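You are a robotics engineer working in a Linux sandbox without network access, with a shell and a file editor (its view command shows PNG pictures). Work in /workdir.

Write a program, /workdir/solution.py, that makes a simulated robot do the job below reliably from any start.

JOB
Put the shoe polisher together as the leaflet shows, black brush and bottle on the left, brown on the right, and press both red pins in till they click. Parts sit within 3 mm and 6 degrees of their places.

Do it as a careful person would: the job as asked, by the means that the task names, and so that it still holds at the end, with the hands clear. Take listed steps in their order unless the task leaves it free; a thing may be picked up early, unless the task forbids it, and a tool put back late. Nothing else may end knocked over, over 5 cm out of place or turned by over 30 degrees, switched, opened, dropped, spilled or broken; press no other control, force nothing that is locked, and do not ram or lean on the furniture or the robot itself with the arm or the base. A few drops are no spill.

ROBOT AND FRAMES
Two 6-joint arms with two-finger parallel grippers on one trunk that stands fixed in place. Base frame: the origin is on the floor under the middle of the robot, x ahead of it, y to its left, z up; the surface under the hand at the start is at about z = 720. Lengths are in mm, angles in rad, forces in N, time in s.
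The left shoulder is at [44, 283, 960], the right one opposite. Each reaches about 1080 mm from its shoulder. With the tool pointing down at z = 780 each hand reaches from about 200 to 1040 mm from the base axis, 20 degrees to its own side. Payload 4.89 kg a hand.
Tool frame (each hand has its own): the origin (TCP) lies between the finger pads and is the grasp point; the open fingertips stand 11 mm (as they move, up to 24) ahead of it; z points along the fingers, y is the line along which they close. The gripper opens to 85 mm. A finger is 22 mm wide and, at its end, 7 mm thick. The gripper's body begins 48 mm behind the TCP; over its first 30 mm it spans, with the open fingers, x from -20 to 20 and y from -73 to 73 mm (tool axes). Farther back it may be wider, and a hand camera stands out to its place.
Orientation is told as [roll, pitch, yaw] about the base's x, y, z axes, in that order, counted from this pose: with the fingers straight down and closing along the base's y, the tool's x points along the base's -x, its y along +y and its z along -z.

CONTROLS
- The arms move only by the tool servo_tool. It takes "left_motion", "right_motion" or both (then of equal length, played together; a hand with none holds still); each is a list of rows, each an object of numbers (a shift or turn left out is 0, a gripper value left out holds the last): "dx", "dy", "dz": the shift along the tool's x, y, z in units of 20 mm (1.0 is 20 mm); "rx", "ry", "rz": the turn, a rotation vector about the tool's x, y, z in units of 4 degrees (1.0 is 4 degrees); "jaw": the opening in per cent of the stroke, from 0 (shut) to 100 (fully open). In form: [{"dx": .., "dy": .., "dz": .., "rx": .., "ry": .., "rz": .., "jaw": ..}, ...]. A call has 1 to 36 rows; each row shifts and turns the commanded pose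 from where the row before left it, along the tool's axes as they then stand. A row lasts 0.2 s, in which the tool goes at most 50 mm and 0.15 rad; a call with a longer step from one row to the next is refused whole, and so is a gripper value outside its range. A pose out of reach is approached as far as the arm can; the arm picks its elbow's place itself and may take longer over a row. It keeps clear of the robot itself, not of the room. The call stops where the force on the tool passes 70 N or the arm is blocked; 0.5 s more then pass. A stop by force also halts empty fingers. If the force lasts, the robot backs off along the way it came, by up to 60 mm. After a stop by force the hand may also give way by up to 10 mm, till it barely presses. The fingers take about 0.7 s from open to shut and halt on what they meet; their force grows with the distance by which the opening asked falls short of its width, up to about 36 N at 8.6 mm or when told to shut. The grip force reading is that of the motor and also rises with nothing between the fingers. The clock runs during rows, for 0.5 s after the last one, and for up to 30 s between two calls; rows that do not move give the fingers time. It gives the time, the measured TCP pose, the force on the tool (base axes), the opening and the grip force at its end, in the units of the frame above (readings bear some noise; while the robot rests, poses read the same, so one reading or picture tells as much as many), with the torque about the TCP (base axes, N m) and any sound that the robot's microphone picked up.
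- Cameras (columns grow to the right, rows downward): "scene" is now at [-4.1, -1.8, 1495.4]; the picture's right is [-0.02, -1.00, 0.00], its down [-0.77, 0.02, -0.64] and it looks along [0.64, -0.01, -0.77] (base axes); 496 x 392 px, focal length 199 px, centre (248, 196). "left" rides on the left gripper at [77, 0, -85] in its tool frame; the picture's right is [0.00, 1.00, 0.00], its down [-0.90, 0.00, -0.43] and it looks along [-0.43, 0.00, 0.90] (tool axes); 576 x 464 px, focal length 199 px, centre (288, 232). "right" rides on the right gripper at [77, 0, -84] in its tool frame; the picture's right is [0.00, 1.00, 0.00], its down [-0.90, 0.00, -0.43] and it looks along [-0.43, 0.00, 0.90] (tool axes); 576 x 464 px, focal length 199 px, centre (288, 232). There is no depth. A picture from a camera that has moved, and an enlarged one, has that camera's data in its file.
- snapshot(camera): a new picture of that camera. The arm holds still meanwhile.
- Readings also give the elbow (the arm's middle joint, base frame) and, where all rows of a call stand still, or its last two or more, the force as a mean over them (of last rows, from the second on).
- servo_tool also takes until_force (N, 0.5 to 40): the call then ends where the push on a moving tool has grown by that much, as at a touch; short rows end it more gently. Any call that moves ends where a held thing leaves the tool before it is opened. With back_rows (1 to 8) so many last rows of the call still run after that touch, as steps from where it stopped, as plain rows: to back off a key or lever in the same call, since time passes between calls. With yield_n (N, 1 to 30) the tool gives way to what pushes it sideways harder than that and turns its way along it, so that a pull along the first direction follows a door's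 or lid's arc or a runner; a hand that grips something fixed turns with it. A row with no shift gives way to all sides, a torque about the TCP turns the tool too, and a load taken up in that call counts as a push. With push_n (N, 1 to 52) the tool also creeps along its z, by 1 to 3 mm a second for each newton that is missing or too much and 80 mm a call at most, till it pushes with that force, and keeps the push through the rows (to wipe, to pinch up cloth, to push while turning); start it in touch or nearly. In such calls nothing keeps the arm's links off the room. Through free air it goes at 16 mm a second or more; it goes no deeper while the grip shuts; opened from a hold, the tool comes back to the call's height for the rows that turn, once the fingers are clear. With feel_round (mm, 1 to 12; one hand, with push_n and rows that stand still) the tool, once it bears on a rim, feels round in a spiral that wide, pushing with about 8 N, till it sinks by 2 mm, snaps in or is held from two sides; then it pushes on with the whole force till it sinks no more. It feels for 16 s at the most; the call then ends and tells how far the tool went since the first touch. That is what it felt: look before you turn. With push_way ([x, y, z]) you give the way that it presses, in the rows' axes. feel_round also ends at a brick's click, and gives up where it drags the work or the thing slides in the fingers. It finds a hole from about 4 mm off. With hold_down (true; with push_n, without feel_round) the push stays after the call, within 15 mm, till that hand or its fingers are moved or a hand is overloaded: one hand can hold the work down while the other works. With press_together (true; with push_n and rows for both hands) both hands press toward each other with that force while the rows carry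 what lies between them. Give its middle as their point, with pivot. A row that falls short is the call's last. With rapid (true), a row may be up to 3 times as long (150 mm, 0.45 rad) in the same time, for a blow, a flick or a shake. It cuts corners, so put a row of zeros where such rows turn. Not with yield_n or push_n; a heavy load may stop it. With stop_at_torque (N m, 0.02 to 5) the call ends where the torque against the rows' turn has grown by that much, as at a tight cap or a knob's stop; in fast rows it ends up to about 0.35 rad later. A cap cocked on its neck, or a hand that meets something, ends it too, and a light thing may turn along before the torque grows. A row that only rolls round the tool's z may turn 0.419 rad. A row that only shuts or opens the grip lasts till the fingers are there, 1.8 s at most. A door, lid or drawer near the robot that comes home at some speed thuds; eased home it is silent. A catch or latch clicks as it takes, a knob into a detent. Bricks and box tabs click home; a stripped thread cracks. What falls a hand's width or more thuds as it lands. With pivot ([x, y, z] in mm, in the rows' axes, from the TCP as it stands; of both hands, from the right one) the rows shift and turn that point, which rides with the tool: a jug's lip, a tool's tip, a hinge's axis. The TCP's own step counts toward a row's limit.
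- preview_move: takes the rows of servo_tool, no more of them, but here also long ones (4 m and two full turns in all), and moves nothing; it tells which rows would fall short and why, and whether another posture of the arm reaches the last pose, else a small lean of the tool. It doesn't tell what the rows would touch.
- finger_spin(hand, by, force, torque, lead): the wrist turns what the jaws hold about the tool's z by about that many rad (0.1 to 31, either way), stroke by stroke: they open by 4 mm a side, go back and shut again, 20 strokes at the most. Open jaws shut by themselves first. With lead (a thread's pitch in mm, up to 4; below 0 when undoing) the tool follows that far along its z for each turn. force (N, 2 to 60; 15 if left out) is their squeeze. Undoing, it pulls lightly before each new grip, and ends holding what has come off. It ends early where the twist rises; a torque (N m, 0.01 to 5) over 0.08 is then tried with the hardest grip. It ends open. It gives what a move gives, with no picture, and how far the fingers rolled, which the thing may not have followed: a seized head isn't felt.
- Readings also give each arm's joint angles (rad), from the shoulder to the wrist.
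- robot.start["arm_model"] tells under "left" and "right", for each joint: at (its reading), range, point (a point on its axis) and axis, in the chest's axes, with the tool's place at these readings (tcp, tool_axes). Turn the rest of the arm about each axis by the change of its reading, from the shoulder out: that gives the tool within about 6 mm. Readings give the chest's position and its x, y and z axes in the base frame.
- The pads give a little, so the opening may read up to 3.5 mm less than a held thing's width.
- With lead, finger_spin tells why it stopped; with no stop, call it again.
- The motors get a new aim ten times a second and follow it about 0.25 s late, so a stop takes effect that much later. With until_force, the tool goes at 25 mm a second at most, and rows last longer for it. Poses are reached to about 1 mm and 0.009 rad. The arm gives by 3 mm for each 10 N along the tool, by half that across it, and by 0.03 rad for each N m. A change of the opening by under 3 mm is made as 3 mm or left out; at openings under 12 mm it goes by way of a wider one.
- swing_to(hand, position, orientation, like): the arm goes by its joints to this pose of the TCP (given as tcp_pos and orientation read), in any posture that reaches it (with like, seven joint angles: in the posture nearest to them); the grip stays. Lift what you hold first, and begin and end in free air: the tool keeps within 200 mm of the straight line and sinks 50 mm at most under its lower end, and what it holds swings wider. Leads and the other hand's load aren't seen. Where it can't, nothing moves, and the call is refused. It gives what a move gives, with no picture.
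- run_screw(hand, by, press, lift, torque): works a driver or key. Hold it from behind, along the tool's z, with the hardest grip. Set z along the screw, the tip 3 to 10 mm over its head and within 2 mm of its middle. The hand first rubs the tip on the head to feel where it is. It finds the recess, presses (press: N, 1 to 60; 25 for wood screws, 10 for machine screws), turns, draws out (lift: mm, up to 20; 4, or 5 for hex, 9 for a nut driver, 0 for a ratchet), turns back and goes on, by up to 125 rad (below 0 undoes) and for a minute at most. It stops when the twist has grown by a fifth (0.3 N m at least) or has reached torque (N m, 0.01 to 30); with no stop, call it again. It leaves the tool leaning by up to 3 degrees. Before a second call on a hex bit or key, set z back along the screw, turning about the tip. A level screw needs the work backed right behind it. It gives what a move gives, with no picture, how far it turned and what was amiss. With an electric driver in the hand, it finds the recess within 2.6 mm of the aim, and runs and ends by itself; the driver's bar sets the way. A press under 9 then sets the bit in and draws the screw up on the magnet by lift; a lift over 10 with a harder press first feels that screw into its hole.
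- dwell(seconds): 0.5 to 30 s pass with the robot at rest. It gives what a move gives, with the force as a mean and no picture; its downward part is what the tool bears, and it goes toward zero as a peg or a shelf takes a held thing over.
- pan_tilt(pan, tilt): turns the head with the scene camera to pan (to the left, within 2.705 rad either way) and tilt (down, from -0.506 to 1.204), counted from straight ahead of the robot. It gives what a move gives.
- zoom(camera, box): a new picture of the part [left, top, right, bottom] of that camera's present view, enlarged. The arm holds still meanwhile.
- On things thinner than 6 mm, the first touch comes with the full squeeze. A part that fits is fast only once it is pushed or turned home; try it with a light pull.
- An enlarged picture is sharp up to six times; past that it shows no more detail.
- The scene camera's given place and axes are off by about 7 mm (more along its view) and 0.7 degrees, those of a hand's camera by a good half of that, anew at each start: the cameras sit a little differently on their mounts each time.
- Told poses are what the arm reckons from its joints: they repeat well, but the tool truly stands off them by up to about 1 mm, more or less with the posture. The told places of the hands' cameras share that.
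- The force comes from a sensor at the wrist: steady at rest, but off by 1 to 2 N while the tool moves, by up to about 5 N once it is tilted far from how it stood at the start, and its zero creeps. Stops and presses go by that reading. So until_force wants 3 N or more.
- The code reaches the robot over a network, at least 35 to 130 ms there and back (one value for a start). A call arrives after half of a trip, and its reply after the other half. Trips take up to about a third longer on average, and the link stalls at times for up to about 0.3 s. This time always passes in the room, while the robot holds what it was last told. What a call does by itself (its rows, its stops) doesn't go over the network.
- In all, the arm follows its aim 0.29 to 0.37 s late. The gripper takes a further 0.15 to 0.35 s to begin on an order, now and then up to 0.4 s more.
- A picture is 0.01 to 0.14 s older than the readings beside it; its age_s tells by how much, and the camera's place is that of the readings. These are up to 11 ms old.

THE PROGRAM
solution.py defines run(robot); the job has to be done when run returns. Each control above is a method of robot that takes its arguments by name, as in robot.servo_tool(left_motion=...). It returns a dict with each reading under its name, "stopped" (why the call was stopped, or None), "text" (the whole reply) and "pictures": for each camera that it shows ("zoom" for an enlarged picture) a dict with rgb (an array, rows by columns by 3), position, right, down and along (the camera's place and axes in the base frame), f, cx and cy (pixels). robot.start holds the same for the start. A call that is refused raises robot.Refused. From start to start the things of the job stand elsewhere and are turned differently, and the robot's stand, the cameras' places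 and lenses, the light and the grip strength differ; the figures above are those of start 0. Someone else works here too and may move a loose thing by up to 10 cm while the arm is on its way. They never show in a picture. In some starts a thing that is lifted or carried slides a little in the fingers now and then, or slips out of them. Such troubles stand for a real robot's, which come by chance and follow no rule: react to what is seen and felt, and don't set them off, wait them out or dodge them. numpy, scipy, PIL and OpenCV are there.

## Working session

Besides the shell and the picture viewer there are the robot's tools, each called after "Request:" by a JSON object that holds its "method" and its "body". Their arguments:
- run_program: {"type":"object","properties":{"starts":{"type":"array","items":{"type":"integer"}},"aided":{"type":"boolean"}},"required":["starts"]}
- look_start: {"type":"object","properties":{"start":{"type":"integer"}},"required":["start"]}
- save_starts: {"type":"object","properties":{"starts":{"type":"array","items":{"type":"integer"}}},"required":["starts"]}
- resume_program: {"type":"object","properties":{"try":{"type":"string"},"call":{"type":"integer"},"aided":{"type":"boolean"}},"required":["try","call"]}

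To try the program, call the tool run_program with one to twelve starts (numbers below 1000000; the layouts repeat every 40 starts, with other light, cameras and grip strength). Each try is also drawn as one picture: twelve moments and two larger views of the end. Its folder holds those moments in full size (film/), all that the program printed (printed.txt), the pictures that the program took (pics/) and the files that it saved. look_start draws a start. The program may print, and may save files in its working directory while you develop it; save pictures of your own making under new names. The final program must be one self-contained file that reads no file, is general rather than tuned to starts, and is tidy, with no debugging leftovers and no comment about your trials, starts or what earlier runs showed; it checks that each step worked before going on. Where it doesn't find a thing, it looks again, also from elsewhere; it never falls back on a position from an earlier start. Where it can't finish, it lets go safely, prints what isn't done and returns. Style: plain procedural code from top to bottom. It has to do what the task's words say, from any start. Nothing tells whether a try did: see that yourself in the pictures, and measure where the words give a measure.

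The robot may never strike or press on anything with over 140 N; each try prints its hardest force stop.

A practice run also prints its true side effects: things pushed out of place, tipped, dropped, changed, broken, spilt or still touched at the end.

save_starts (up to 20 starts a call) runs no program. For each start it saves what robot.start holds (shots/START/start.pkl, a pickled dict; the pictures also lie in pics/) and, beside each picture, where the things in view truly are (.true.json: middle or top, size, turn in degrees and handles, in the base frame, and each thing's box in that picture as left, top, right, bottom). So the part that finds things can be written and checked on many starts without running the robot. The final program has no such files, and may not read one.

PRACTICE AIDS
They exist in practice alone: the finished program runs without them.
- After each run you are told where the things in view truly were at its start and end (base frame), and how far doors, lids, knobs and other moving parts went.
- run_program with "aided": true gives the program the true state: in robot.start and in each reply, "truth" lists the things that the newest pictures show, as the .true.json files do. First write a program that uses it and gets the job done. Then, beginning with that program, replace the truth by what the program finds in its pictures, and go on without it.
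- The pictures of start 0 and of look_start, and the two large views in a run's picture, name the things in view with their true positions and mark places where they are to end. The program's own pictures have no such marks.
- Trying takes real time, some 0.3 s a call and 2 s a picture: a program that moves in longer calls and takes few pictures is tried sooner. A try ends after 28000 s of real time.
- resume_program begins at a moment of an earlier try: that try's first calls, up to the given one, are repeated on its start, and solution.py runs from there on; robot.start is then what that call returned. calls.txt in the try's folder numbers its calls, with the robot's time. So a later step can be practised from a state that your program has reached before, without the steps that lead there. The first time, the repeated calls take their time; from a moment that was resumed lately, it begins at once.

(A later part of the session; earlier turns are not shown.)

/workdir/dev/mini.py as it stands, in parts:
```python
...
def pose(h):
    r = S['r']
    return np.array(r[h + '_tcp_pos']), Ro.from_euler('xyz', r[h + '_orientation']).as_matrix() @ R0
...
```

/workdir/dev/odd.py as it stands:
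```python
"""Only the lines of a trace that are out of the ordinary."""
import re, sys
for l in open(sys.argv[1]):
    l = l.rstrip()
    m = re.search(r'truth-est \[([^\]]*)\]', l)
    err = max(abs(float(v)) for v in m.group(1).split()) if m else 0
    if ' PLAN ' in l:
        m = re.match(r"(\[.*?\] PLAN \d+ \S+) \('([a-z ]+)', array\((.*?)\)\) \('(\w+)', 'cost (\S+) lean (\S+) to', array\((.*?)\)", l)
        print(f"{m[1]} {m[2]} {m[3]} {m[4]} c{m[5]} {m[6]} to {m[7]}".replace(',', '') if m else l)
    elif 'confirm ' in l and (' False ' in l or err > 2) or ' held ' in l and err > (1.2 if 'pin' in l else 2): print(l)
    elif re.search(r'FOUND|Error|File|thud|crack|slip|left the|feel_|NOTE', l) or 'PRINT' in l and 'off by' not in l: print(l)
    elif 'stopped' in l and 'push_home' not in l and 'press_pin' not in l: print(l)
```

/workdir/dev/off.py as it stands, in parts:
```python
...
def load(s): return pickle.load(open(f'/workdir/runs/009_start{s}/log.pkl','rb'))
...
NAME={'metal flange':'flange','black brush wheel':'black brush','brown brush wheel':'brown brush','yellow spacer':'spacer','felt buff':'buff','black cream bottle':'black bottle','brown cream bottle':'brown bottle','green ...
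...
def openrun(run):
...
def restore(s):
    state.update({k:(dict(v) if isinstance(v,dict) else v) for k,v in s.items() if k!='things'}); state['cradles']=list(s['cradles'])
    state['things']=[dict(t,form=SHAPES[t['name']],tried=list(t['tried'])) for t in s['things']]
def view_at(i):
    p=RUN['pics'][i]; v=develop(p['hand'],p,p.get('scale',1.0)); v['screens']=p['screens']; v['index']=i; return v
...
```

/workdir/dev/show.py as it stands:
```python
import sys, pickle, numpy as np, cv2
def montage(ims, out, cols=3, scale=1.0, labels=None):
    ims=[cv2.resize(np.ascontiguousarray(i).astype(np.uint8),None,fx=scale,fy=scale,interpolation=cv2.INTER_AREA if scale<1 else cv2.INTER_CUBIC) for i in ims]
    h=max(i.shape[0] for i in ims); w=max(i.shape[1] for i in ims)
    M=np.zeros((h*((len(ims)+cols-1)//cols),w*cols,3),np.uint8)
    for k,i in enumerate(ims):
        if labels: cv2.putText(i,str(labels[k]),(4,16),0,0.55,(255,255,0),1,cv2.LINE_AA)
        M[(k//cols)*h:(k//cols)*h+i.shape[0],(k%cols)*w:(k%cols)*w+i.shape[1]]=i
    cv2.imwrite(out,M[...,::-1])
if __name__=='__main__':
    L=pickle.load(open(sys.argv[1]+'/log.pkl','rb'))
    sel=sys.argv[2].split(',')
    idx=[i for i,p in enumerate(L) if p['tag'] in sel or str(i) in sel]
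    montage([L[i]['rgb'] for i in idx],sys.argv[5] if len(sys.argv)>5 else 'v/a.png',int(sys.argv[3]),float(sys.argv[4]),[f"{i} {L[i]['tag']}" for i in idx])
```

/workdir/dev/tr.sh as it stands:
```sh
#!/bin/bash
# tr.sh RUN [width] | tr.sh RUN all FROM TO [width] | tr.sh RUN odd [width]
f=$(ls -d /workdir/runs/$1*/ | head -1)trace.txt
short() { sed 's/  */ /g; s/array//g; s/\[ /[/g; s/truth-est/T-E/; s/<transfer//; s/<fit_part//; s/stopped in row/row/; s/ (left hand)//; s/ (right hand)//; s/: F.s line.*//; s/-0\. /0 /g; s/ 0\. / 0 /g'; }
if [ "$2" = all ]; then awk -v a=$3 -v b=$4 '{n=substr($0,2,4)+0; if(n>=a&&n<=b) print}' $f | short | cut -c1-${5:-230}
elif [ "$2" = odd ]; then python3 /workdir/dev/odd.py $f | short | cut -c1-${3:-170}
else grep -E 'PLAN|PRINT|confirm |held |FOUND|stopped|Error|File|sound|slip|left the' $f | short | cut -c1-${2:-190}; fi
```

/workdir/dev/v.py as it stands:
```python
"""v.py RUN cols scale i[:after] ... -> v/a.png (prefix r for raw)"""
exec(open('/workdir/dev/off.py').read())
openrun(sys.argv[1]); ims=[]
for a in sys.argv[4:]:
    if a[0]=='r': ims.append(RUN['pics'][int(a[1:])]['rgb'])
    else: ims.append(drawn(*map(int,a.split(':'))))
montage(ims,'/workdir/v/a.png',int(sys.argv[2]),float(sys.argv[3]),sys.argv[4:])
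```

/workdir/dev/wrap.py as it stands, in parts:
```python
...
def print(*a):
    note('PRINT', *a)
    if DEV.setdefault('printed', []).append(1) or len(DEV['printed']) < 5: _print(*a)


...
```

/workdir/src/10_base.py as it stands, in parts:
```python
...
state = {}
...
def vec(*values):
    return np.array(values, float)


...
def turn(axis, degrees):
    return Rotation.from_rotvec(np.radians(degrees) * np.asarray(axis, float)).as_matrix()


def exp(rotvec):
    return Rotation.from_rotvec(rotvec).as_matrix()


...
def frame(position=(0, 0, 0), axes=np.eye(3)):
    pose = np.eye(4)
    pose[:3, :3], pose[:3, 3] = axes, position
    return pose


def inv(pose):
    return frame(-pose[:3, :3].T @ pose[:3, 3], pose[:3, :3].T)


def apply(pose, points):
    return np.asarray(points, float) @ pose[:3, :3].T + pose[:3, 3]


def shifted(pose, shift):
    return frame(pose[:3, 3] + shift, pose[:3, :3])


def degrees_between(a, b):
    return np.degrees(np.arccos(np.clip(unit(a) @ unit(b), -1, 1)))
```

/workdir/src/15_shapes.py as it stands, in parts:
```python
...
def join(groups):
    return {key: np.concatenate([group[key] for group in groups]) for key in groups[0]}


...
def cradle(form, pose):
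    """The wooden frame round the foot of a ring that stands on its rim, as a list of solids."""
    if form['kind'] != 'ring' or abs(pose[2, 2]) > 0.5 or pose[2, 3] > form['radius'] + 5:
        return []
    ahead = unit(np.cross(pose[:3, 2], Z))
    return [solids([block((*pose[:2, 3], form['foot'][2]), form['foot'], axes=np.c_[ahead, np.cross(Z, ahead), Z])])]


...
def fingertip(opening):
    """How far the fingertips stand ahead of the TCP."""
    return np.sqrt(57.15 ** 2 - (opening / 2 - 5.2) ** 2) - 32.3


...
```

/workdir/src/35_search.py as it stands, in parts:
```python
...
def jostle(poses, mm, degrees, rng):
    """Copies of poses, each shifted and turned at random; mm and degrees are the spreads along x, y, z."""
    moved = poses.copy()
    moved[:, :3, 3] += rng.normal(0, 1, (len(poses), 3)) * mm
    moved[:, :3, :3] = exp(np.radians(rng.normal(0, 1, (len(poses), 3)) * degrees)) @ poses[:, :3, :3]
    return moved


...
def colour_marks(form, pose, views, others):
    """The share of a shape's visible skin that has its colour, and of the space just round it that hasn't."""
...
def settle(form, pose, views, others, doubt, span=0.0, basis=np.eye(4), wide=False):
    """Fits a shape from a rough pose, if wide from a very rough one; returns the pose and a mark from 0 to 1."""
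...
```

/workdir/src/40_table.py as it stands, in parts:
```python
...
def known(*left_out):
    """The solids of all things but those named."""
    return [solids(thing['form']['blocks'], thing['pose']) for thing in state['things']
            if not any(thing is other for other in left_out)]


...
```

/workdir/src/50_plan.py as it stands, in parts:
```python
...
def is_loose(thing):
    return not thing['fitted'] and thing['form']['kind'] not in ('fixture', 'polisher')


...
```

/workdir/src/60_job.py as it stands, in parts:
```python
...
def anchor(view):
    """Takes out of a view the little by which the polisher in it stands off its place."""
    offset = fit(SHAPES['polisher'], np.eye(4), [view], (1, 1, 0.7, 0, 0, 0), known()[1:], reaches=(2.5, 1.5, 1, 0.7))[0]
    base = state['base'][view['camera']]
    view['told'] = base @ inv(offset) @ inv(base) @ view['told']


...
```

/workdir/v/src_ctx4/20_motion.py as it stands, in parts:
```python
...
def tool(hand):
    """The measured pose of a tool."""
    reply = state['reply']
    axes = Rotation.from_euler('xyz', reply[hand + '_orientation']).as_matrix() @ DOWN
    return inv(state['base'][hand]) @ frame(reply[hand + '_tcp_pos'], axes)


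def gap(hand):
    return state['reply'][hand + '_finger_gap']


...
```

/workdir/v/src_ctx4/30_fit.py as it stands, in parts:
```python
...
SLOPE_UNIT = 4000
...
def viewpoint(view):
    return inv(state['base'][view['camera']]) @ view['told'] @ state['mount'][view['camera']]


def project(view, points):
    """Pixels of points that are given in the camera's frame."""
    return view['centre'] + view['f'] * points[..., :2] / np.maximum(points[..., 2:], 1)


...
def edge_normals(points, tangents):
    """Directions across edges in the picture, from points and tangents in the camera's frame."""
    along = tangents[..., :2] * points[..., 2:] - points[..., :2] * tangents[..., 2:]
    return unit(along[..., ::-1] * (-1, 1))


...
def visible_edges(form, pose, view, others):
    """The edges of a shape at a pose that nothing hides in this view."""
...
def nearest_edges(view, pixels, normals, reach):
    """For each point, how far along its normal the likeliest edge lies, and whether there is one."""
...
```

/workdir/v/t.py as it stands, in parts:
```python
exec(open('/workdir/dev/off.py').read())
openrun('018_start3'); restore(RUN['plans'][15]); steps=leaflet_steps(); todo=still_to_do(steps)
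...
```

```bash
cd /workdir && dev/tr.sh 019_start10 all 114 124 200; echo; dev/tr.sh 019_start11 all 52 60 200; echo;  dev/tr.sh 019_start11 all 616 633 200
```

```text
[114 262.0] look 47 scene head_views<keep_watch<assemble
[114 262.0] watch 2 gu87 gu82 bu88 bu86 bl60 br64 bl82 br78 sp86 sp70 pi69 pi62 fl78 fl57 fl62
[114 262.0] PLAN 2 33.9s ('pin', ([-126. , -359.4, 6.6])) ('right', 'cost 0.7 lean 3/0 to', ([-170., -360., 11.]), 'grip', ([0. , 0 , 21.8]), 22, 26, '')
[115 296.4] r travel<side_view<approach 16 rows jaw22 p [-191. -354.5 128. ] miss [0.2 0.8 -0.3] F [0.6, -0.2, -0.3] gap 22.4 
[116 296.4] look 48 right close_look<side_view<approach
[117 298.3] r travel<approach 5 rows jaw22 p [-126.1 -355.3 83. ] miss [0 0.5 -0.3] F [0.2, 0.2, 0.4] gap 22.4 
[118 298.3] look 49 right close_look<approach
[118 298.3] confirm pin [48, 49] True mark 0.81 [-126.3 -358.8 5.5] moved [-0.2 0.7 -1.1] axis [3. 100. -2.] (T-E [0.6 -0.2 1.3] tilt 90)
[119 299.6] r take<carry_out 1 rows jaw22 p [-125.8 -357.5 61.5] miss [0.4 0.1 -0.8] F [0.7, 0.2, -0.1] gap 22.4 
[120 301.4] r take<carry_out 5 rows until=6 p [-125.9 -357.6 35.3] miss [0.3 0.6 0 ] F [0.4, -0.6, -0.3] gap 22.4 
[121 302.9] r take<carry_out 4 rows until=6 p [-125.8 -358.1 27.7] miss [0.4 0.2 0.4] F [0.5, -0.3, 0.4] gap 22.4 
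[122 304.9] r set_jaw<take 4 rows jaw0 p [-125.8 -358.1 27.7] miss [0.4 0.2 0.4] F [0.5, -0.2, 0.2] gap 0.0 
[123 306.1] r take<carry_out 2 rows p [-125.7 -357.2 82.1] miss [0.5 0 -0.2] F [0.0, 0.3, -0.4] gap 0.0 
[123 306.1] NOTE look again pin [-126.3 -358.8 5.5] 0.00 transfer<carry_out<assemble
[124 307.9] r travel<go_to_see<peek 5 rows jaw85 p [-125.2 -411.6 141.1] miss [0.2 -0.3 0 ] F [0.0, 0.3, 0.0] gap 85.2 

[52 76.4] look 31 scene head_views<keep_watch<assemble
[52 76.4] watch 0 gu83 gu88 bu89 bu80 bl65 br70 bl79 br75 sp85 sp73 pi76 pi64 fl76 fl75 fl65 fl55
[52 76.4] PLAN 0 6.6s ('guard', ([19.8, -272.7, 11.9])) ('right', 'cost 2.2 lean 11/5 to', ([-140. , -210. , 7.7]), 'grip', ([61.1, 0 , 22. ]), 68, 72, '')
[53 118.7] r travel<side_view<approach 20 rows jaw68 p [-62.7 -208.4 120.2] miss [0.3 -0.6 -0.1] F [0.1, 0.3, 0.0] gap 68.3 
[54 118.7] look 32 right close_look<side_view<approach
[55 121.0] r travel<approach 7 rows jaw68 p [2.2 -201.1 76.8] miss [-0.1 -0.4 0.4] F [0.5, 0.4, 0.6] gap 68.3 
[56 121.0] look 33 right close_look<approach
[56 121.0] confirm guard [32, 33] True mark 0.87 [19.5 -272.7 11.4] moved [-0.3 0 -0.5] axis [20. -84. 50.] (T-E [0.5 -0.3 0.6] tilt 60)
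[57 122.3] r take<carry_out 1 rows jaw68 p [3.6 -205.4 57.5] miss [0.3 -0.9 0.7] F [0.2, -0.3, 0.6] gap 68.3 
[58 124.1] r take<carry_out 5 rows until=6 p [4.4 -209.5 30.2] miss [0. -0.4 0 ] F [0.5, 0.3, 0.3] gap 68.0 
[59 125.8] r take<carry_out 4 rows until=6 p [4.6 -209.8 26.6] miss [-0.1 0.7 4.2] F [0.3, 0.6, 1.0] gap 68.3 row 4
[60 126.9] r take<carry_out 2 rows p [2.6 -200. 80.5] miss [0.2 0.4 -0.2] F [-0.1, 0.2, -0.4] gap 68.3 
[60 126.9] NOTE look again guard [19.5 -272.7 11.4] 0.00 transfer<carry_out<clear_a_guard

[616 1235.5] r take<carry_out 5 rows until=6 p [-140.4 281.2 33.4] miss [-0.1 0.4 1.4] F [1.1, -1.9, 0.0] gap 52.4 
[617 1237.0] r take<carry_out 4 rows until=6 p [-141. 288.1 27.2] miss [-0.7 0.8 -0.1] F [1.0, -1.7, -0.1] gap 52.4 
[618 1239.3] r set_jaw<take 5 rows jaw0 p [-139.9 287.9 27.2] miss [0.5 0.3 -0.1] F [0.8, -1.3, -0.2] gap 35.9 
[619 1241.2] r take<carry_out 6 rows until=20 p [-140.6 287.7 57.3] miss [-0.1 0.2 0 ] F [1.2, -1.2, -1.4] gap 35.9 
[621 1254.0] r travel<line_up<bring_home 55 rows p [26.8 -115.6 180.1] miss [-0.4 0.4 0.5] F [0.7, -0.5, -0.3] gap 35.9 
[622 1259.4] l travel<go_to_see<peek 23 rows jaw85 p [-73.1 -116.7 193.9] miss [-1.1 -0.7 -0.3] F [-1.1, -0.9, 2.3] gap 85.3 
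[623 1259.4] look 214 left close_look<peek<measure_held
[624 1259.4] look 215 right close_look<measure_held<line_up
[624 1259.4] held guard change [-3.5 -0.2 1. ] [0. -0.5 0.3] (T-E [-4.2 -0.7 -4.5] tilt 4)
[625 1261.5] r line_up<bring_home 4 rows p [30.2 -115.5 172.4] miss [0 0.7 0.6] F [0.9, -0.2, 0.3] gap 35.9 
[626 1263.3] r push_home<bring_home 12 rows until=10.0 p [29.8 -115. 165.5] miss [-0.4 1. 23.6] F [-0.2, -0.6, 1.7] gap 35.9 row 6
[627 1269.5] r bring_home<carry_out 2 rows push_=10.0 feel_=4 p [32.2 -117.5 146.1] miss [2. -1.5 -19.4] F [1.0, -0.2, 2.0] gap 35.9 the right tool went since the first touch: [2.9, -2.1, -19.3] | row
[628 1270.6] r push_home<bring_home 2 rows until=10.0 p [32.9 -117.6 145.5] miss [0.7 -0.1 3.4] F [1.8, -0.4, 7.1] gap 35.9 
[629 1271.9] l travel<go_to_see<peek 3 rows jaw85 p [-68.9 -116.5 159. ] miss [-0.7 -0.2 -0.5] F [-1.1, -0.6, 2.7] gap 85.3 
[630 1271.9] look 216 left close_look<peek<measure_held
[631 1271.9] look 217 right close_look<measure_held<bring_home
[631 1271.9] held guard change [3.1 1. 2.8] [0.1 8.7 -0.4] (T-E [-1.7 0.1 0.6] tilt 11)
[632 1274.2] r bring_home<carry_out 5 rows p [32. -117.5 175.9] miss [-0.2 0 -0.5] F [0.7, -0.7, -0.8] gap 35.9 
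[632 1274.2] NOTE lay_down 
[633 1279.5] l travel<park<use 23 rows p [-350. 520.6 365.1] miss [0.5 0.8 -3.2] F [0.1, -0.2, 0.3] gap 85.3 
```

```bash
cd /workdir && export OMP_NUM_THREADS=1 && python3 dev/v.py 019_start11 2 1 214:216 215:216 216:218 217:218
```

```text
(no output)
```

View /workdir/v/a.png

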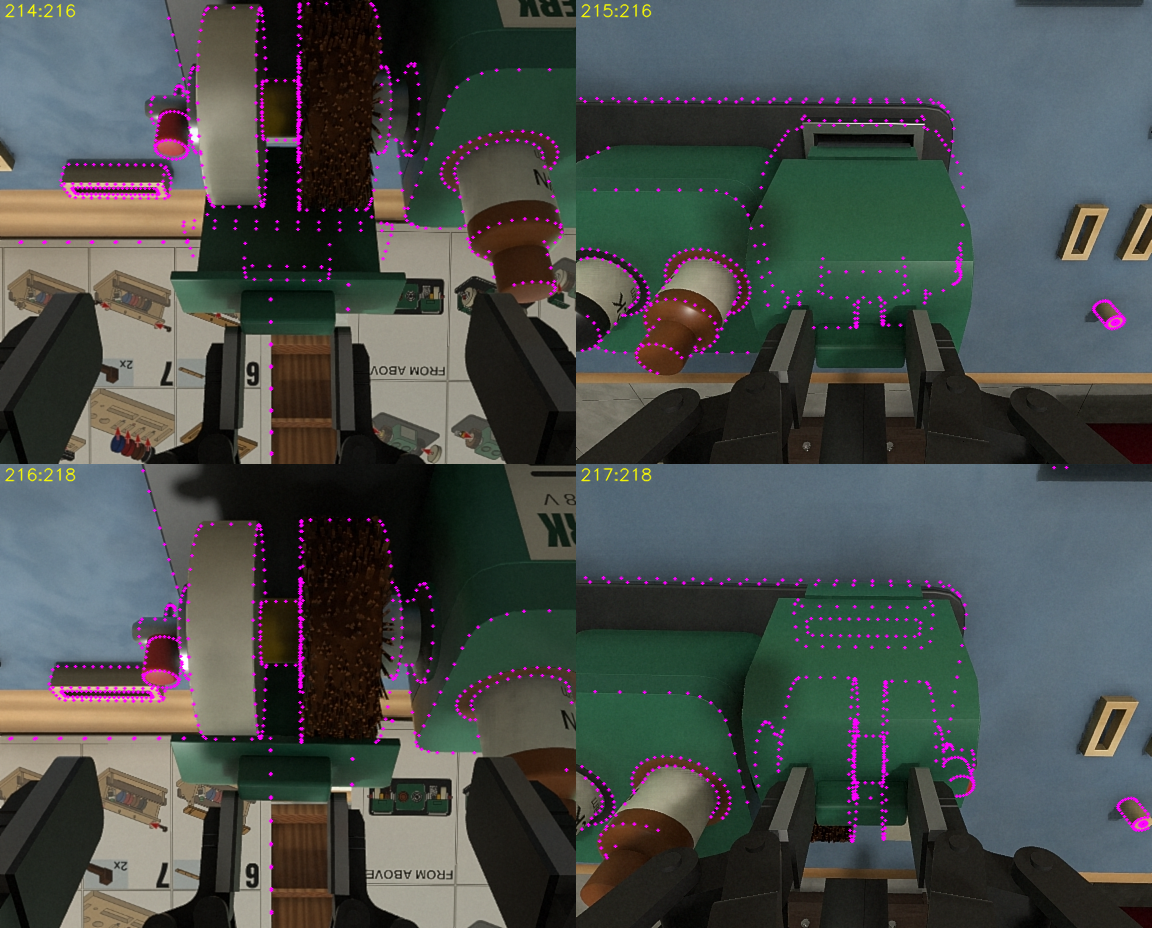

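```bash
cd /workdir && export OMP_NUM_THREADS=1 && cat > dev/b_collect.py <<'E'
"""Collects candidate fits with features and true errors for approach and in-hand events."""
exec(open('/workdir/dev/off.py').read())
def features(form,pose,views,others):
    scr=others+cradle(form,pose); rows=[]
    for k,view in enumerate(views):
        e=visible_edges(form,pose,view,scr)
        if len(e)<6: continue
        into=inv(viewpoint(view))@pose; seen=apply(into,e[:,0]); px,n=project(view,seen),edge_normals(seen,e[:,1]@into[:3,:3].T); sc=view['f']/seen[:,2]
        off,found=nearest_edges(view,px,n,np.maximum(0.9*sc,2.0))
        at=(px+off[:,None]*n).astype(np.float32)
        dx,dy=(cv2.remap(l,at[:,None,0],at[:,None,1],cv2.INTER_CUBIC)[:,0]/SLOPE_UNIT for l in view['slope'])
        st=np.linalg.norm(dx*n[:,:1]+dy*n[:,1:],axis=1)
        flat=(e[:,2]*e[:,3]).sum(1)>0.999
        rows.append(np.c_[np.full(len(e),k),off/sc,off,found,st,flat])
    return np.vstack(rows) if rows else np.zeros((0,6)),colour_marks(form,pose,views,others)
out=[]
for run in sys.argv[2:]:
    openrun(run); M=RUN['end']['M']; P=RUN['pics']
    for i,p in enumerate(P):
        held='close_look<measure_held' in p['tag'] and 'peek<measure_held' in P[i-1]['tag']
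        if not(held or p['tag'].startswith('close_look<approach') and 'side_view' in P[i-1]['tag']): continue
        restore(p['state']); hand=p['hand']; now=tool(hand)
        thing=min(state['things'],key=lambda t:np.linalg.norm(t['pose'][:3,3]-apply(now,Z*(30 if held else 80)))+999*(not is_loose(t)))
        form=thing['form']; V=[view_at(i-1),view_at(i)]; others=known(thing); start=thing['pose']
        T=[t for t in p['truth'] if NAME.get(t['name'])==thing['name']]
        if not T: continue
        c=lambda pose:apply(pose,-10*Z*(thing['name']=='pin'))
        t=min(T,key=lambda t:np.linalg.norm(vec(*t['centre'])-M-c(start)))
        if held:
            for v in V: anchor(v)
            pads=inv(start)@now@frame(Z*(fingertip(gap(hand))-6)); slack=(2.5,1.2,2.5,2.5,6,2.5); sag=now[:3,1]*now[2,1]-Z
            S=[(start,0,False),(start,0,True)]+[(shifted(start,l*sag),0,False) for l in (-8,-4,4,8)]+[(start,9,False)]+[(start@pads@frame(axes=turn(Y,a))@inv(pads),5,False) for a in (-36,-24,-12,12,24,36)]
            C=[settle(form,s,V,others,slack,sp,pads,w)[0] for s,sp,w in S]
        else:
            rng=np.random.default_rng(0)
            C=[settle(form,start,V,others,(3,3,3,5,5,5))[0]]+[settle(form,start,V,others,(5,5,4,6,6,6),sp,wide=w)[0] for sp,w in ((10,False),(0,True))]
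            C+=[settle(form,s,V,others,(4,4,4,6,6,6))[0] for s in jostle(np.tile(start,(5,1,1)),4,4,rng)]
        tilt=lambda pose:degrees_between(pose[:3,2],Z)
        out.append({'id':f'{run}:{i}','held':held,'name':thing['name'],'prior':vec(*t['centre'])-M-c(start),'tilt':t.get('tilt'),
                    'C':[(vec(*t['centre'])-M-c(q),tilt(q),*features(form,q,V,others)) for q in C]})
pickle.dump(out,open(sys.argv[1],'wb')); print(len(out))
E
(timeout 570 python3 dev/b_collect.py v/b1.pkl 019_start{0,3,5} 018_start{1,4,6} &  timeout 570 python3 dev/b_collect.py v/b2.pkl 019_start{9,11} 018_start{7,8,12}; wait)
```

```text
165
185
```

```bash
cd /workdir && export OMP_NUM_THREADS=1 && cat > dev/b_eval.py <<'E'
import pickle,numpy as np,sys
np.set_printoptions(suppress=True,precision=1,linewidth=200)
D=sum((pickle.load(open(f,'rb')) for f in sys.argv[1:]),[])
def sup(r): return ((r[:,3]>0)&((abs(r[:,1])<0.54)|(abs(r[:,2])<1))).astype(float)
def soft(r,s=0.4): return (r[:,3]>0)*np.exp(-0.5*np.minimum(abs(r[:,1])/s,abs(r[:,2])/0.6)**2)
F={'first':None,'best':None,'now':lambda r,c:np.sqrt(sup(r).mean()*c[0]*c[1]),
 'sup':lambda r,c:sup(r).mean(),
 'str.5':lambda r,c:(sup(r)*np.clip(r[:,4]/.5,0,1)).mean(),
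 'soft.5':lambda r,c:(soft(r)*np.clip(r[:,4]/.5,0,1)).mean(),
 'soft1':lambda r,c:(soft(r)*np.clip(r[:,4]/1,0,1)).mean(),
 'sum.5':lambda r,c:(soft(r)*np.clip(r[:,4]/.5,0,1)-0.2).sum(),
 'sf*c':lambda r,c:(soft(r)*np.clip(r[:,4]/.5,0,1)).mean()*(c[0]*c[1])**.5,
 'sf*c1':lambda r,c:(soft(r)*np.clip(r[:,4]/.5,0,1)).mean()*(c[0]*c[1])}
print(' '*22+''.join(f'{k:>14s}' for k in F))
for held in (False,True):
    for name in ('flange','brush','spacer','buff','pin','bottle','guard'):
        E=[d for d in D if d['held']==held and name in d['name']]; line=f"{'held' if held else 'rest'} {name:8s} n{len(E):3d}    "
        for k,f in F.items():
            e=[]
            for d in E:
                errs=[np.linalg.norm(c[0]) for c in d['C']]
                e.append(errs[0] if k=='first' else min(errs) if k=='best' else errs[int(np.argmax([f(c[2],c[3]) if len(c[2]) else 0 for c in d['C']]))])
            e=np.array(e); line+=f'{np.median(e):5.1f}/{np.sort(e)[-2]:3.1f}/{e.max():4.1f}'
        print(line)
E
python3 dev/b_eval.py v/b1.pkl v/b2.pkl
```

```text
                               first          best           now           sup         str.5        soft.5         soft1         sum.5          sf*c         sf*c1
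rest flange   n 43      0.7/1.9/ 2.1  0.6/1.8/ 2.1  0.7/1.8/ 2.2  0.7/1.8/ 2.1  0.7/1.8/ 2.1  0.7/1.9/ 2.1  0.7/1.9/ 2.2  0.7/1.9/ 2.1  0.7/1.9/ 2.2  0.7/1.9/ 2.2
rest brush    n 22      1.0/1.9/ 2.8  0.8/1.4/ 1.7  2.4/8.1/ 8.7  1.5/3.8/ 8.1  1.5/3.8/ 8.1  1.1/3.8/ 8.1  1.2/3.8/ 8.1  1.5/3.8/ 8.1  1.7/4.0/ 8.1  2.0/8.1/ 8.7
rest spacer   n 21      0.6/1.2/ 1.4  0.6/1.1/ 1.2  0.6/1.2/ 1.3  0.6/1.2/ 1.2  0.6/1.2/ 1.2  0.6/1.2/ 1.3  0.6/1.2/ 1.3  0.6/1.2/ 1.2  0.6/1.2/ 1.3  0.6/1.2/ 1.3
rest buff     n 21      0.6/1.3/ 1.5  0.5/1.2/ 1.5  0.5/1.3/ 1.5  0.5/1.3/ 1.5  0.5/1.3/ 1.5  0.6/1.3/ 1.5  0.6/1.3/ 1.5  0.5/1.3/ 1.5  0.6/1.3/ 1.5  0.6/1.3/ 1.5
rest pin      n 24      0.8/2.0/ 2.5  0.7/1.9/ 2.4  0.8/2.0/ 2.6  0.8/2.0/ 2.6  0.8/2.0/ 2.6  0.8/2.1/ 2.6  0.8/2.0/ 2.6  0.8/2.1/ 2.6  0.8/2.1/ 2.6  0.8/2.1/ 2.6
rest bottle   n 23      1.0/1.5/ 1.6  1.0/1.5/ 1.6  1.0/1.9/ 2.0  1.0/1.9/ 2.0  1.1/1.9/ 2.0  1.0/1.9/ 2.0  1.0/1.9/ 2.1  1.0/1.9/ 2.1  1.0/1.9/ 2.1  1.0/1.9/ 2.1
rest guard    n 35      0.8/2.1/ 7.9  0.7/1.7/ 1.7  0.9/1.9/ 9.5  0.9/1.9/ 9.5  0.9/1.9/ 9.5  0.9/2.1/ 9.5  0.8/2.1/ 9.5  0.9/2.1/ 9.5  0.9/2.1/ 9.5  0.9/2.1/ 9.5
held flange   n 20      0.6/1.4/ 2.0  0.6/1.4/ 2.0  0.6/1.5/ 2.0  0.6/1.4/ 2.0  0.6/1.4/ 2.0  0.6/1.4/ 2.0  0.6/1.5/ 2.0  0.6/1.4/ 2.0  0.6/1.4/ 2.0  0.6/1.4/ 2.0
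held brush    n 18      1.5/21.1/21.2  1.0/12.9/13.0  1.7/25.7/25.9  1.6/25.7/25.9  1.6/25.7/25.9  1.6/25.7/25.9  1.6/25.7/25.9  1.6/25.7/25.9  1.6/25.7/25.9  1.6/20.9/25.9
held spacer   n 10      0.5/1.0/ 2.2  0.5/0.7/ 2.2  0.5/1.0/ 2.2  0.5/1.0/ 2.2  0.5/1.0/ 2.2  0.5/1.0/ 2.2  0.5/1.0/ 2.2  0.5/1.0/ 2.2  0.5/1.0/ 2.2  0.5/1.0/ 2.2
held buff     n 10      0.6/0.9/ 1.5  0.6/0.9/ 1.5  0.6/0.9/ 1.6  0.6/0.9/ 1.5  0.6/0.9/ 1.5  0.6/0.9/ 1.5  0.6/0.9/ 1.5  0.6/0.9/ 1.5  0.6/0.9/ 1.5  0.6/0.9/ 1.5
held pin      n 45      0.8/2.3/ 2.4  0.7/1.2/ 1.2  0.8/2.8/ 3.4  0.8/1.4/ 2.0  0.8/1.4/ 2.0  0.8/1.7/ 2.0  0.8/1.7/ 2.0  0.8/2.0/ 2.0  0.8/2.0/ 3.4  0.8/2.0/ 3.4
held bottle   n 23      0.8/2.3/ 3.2  0.8/1.1/ 1.8  0.9/1.1/ 2.3  0.8/1.1/ 2.3  0.8/1.2/ 2.3  0.8/1.2/ 2.3  0.8/1.2/ 2.3  0.8/1.2/ 2.3  0.8/1.1/ 2.3  0.8/1.1/ 2.3
held guard    n 35      0.9/5.0/ 5.9  0.6/1.3/ 1.3  0.9/1.3/ 1.4  0.9/1.3/ 1.4  0.9/1.3/ 1.4  0.8/1.4/ 1.4  0.9/1.4/ 1.4  0.8/1.4/ 1.4  0.9/1.4/ 1.4  0.8/1.3/ 1.4
```

```bash
cd /workdir; ls; wc -l src/*; cat build.sh
```

```text
build.sh
dev
mont.py
pics
runs
shots
solution.py
src
start0
v
   76 src/10_base.py
  270 src/15_shapes.py
  113 src/20_motion.py
  166 src/30_fit.py
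  196 src/35_search.py
  286 src/40_table.py
  263 src/50_plan.py
  540 src/60_job.py
 1910 total
#!/bin/bash
# ./build.sh [dev]
cd /workdir; cat src/*.py | sed -e :a -e '/^\n*$/{$d;N;ba' -e '}' > solution.py
[ "$1" = dev ] && cat dev/wrap.py >> solution.py
[ -n "$2" ] && cat "$2" >> solution.py
python3 -c "import ast;ast.parse(open('solution.py').read())"; wc -l solution.py
```

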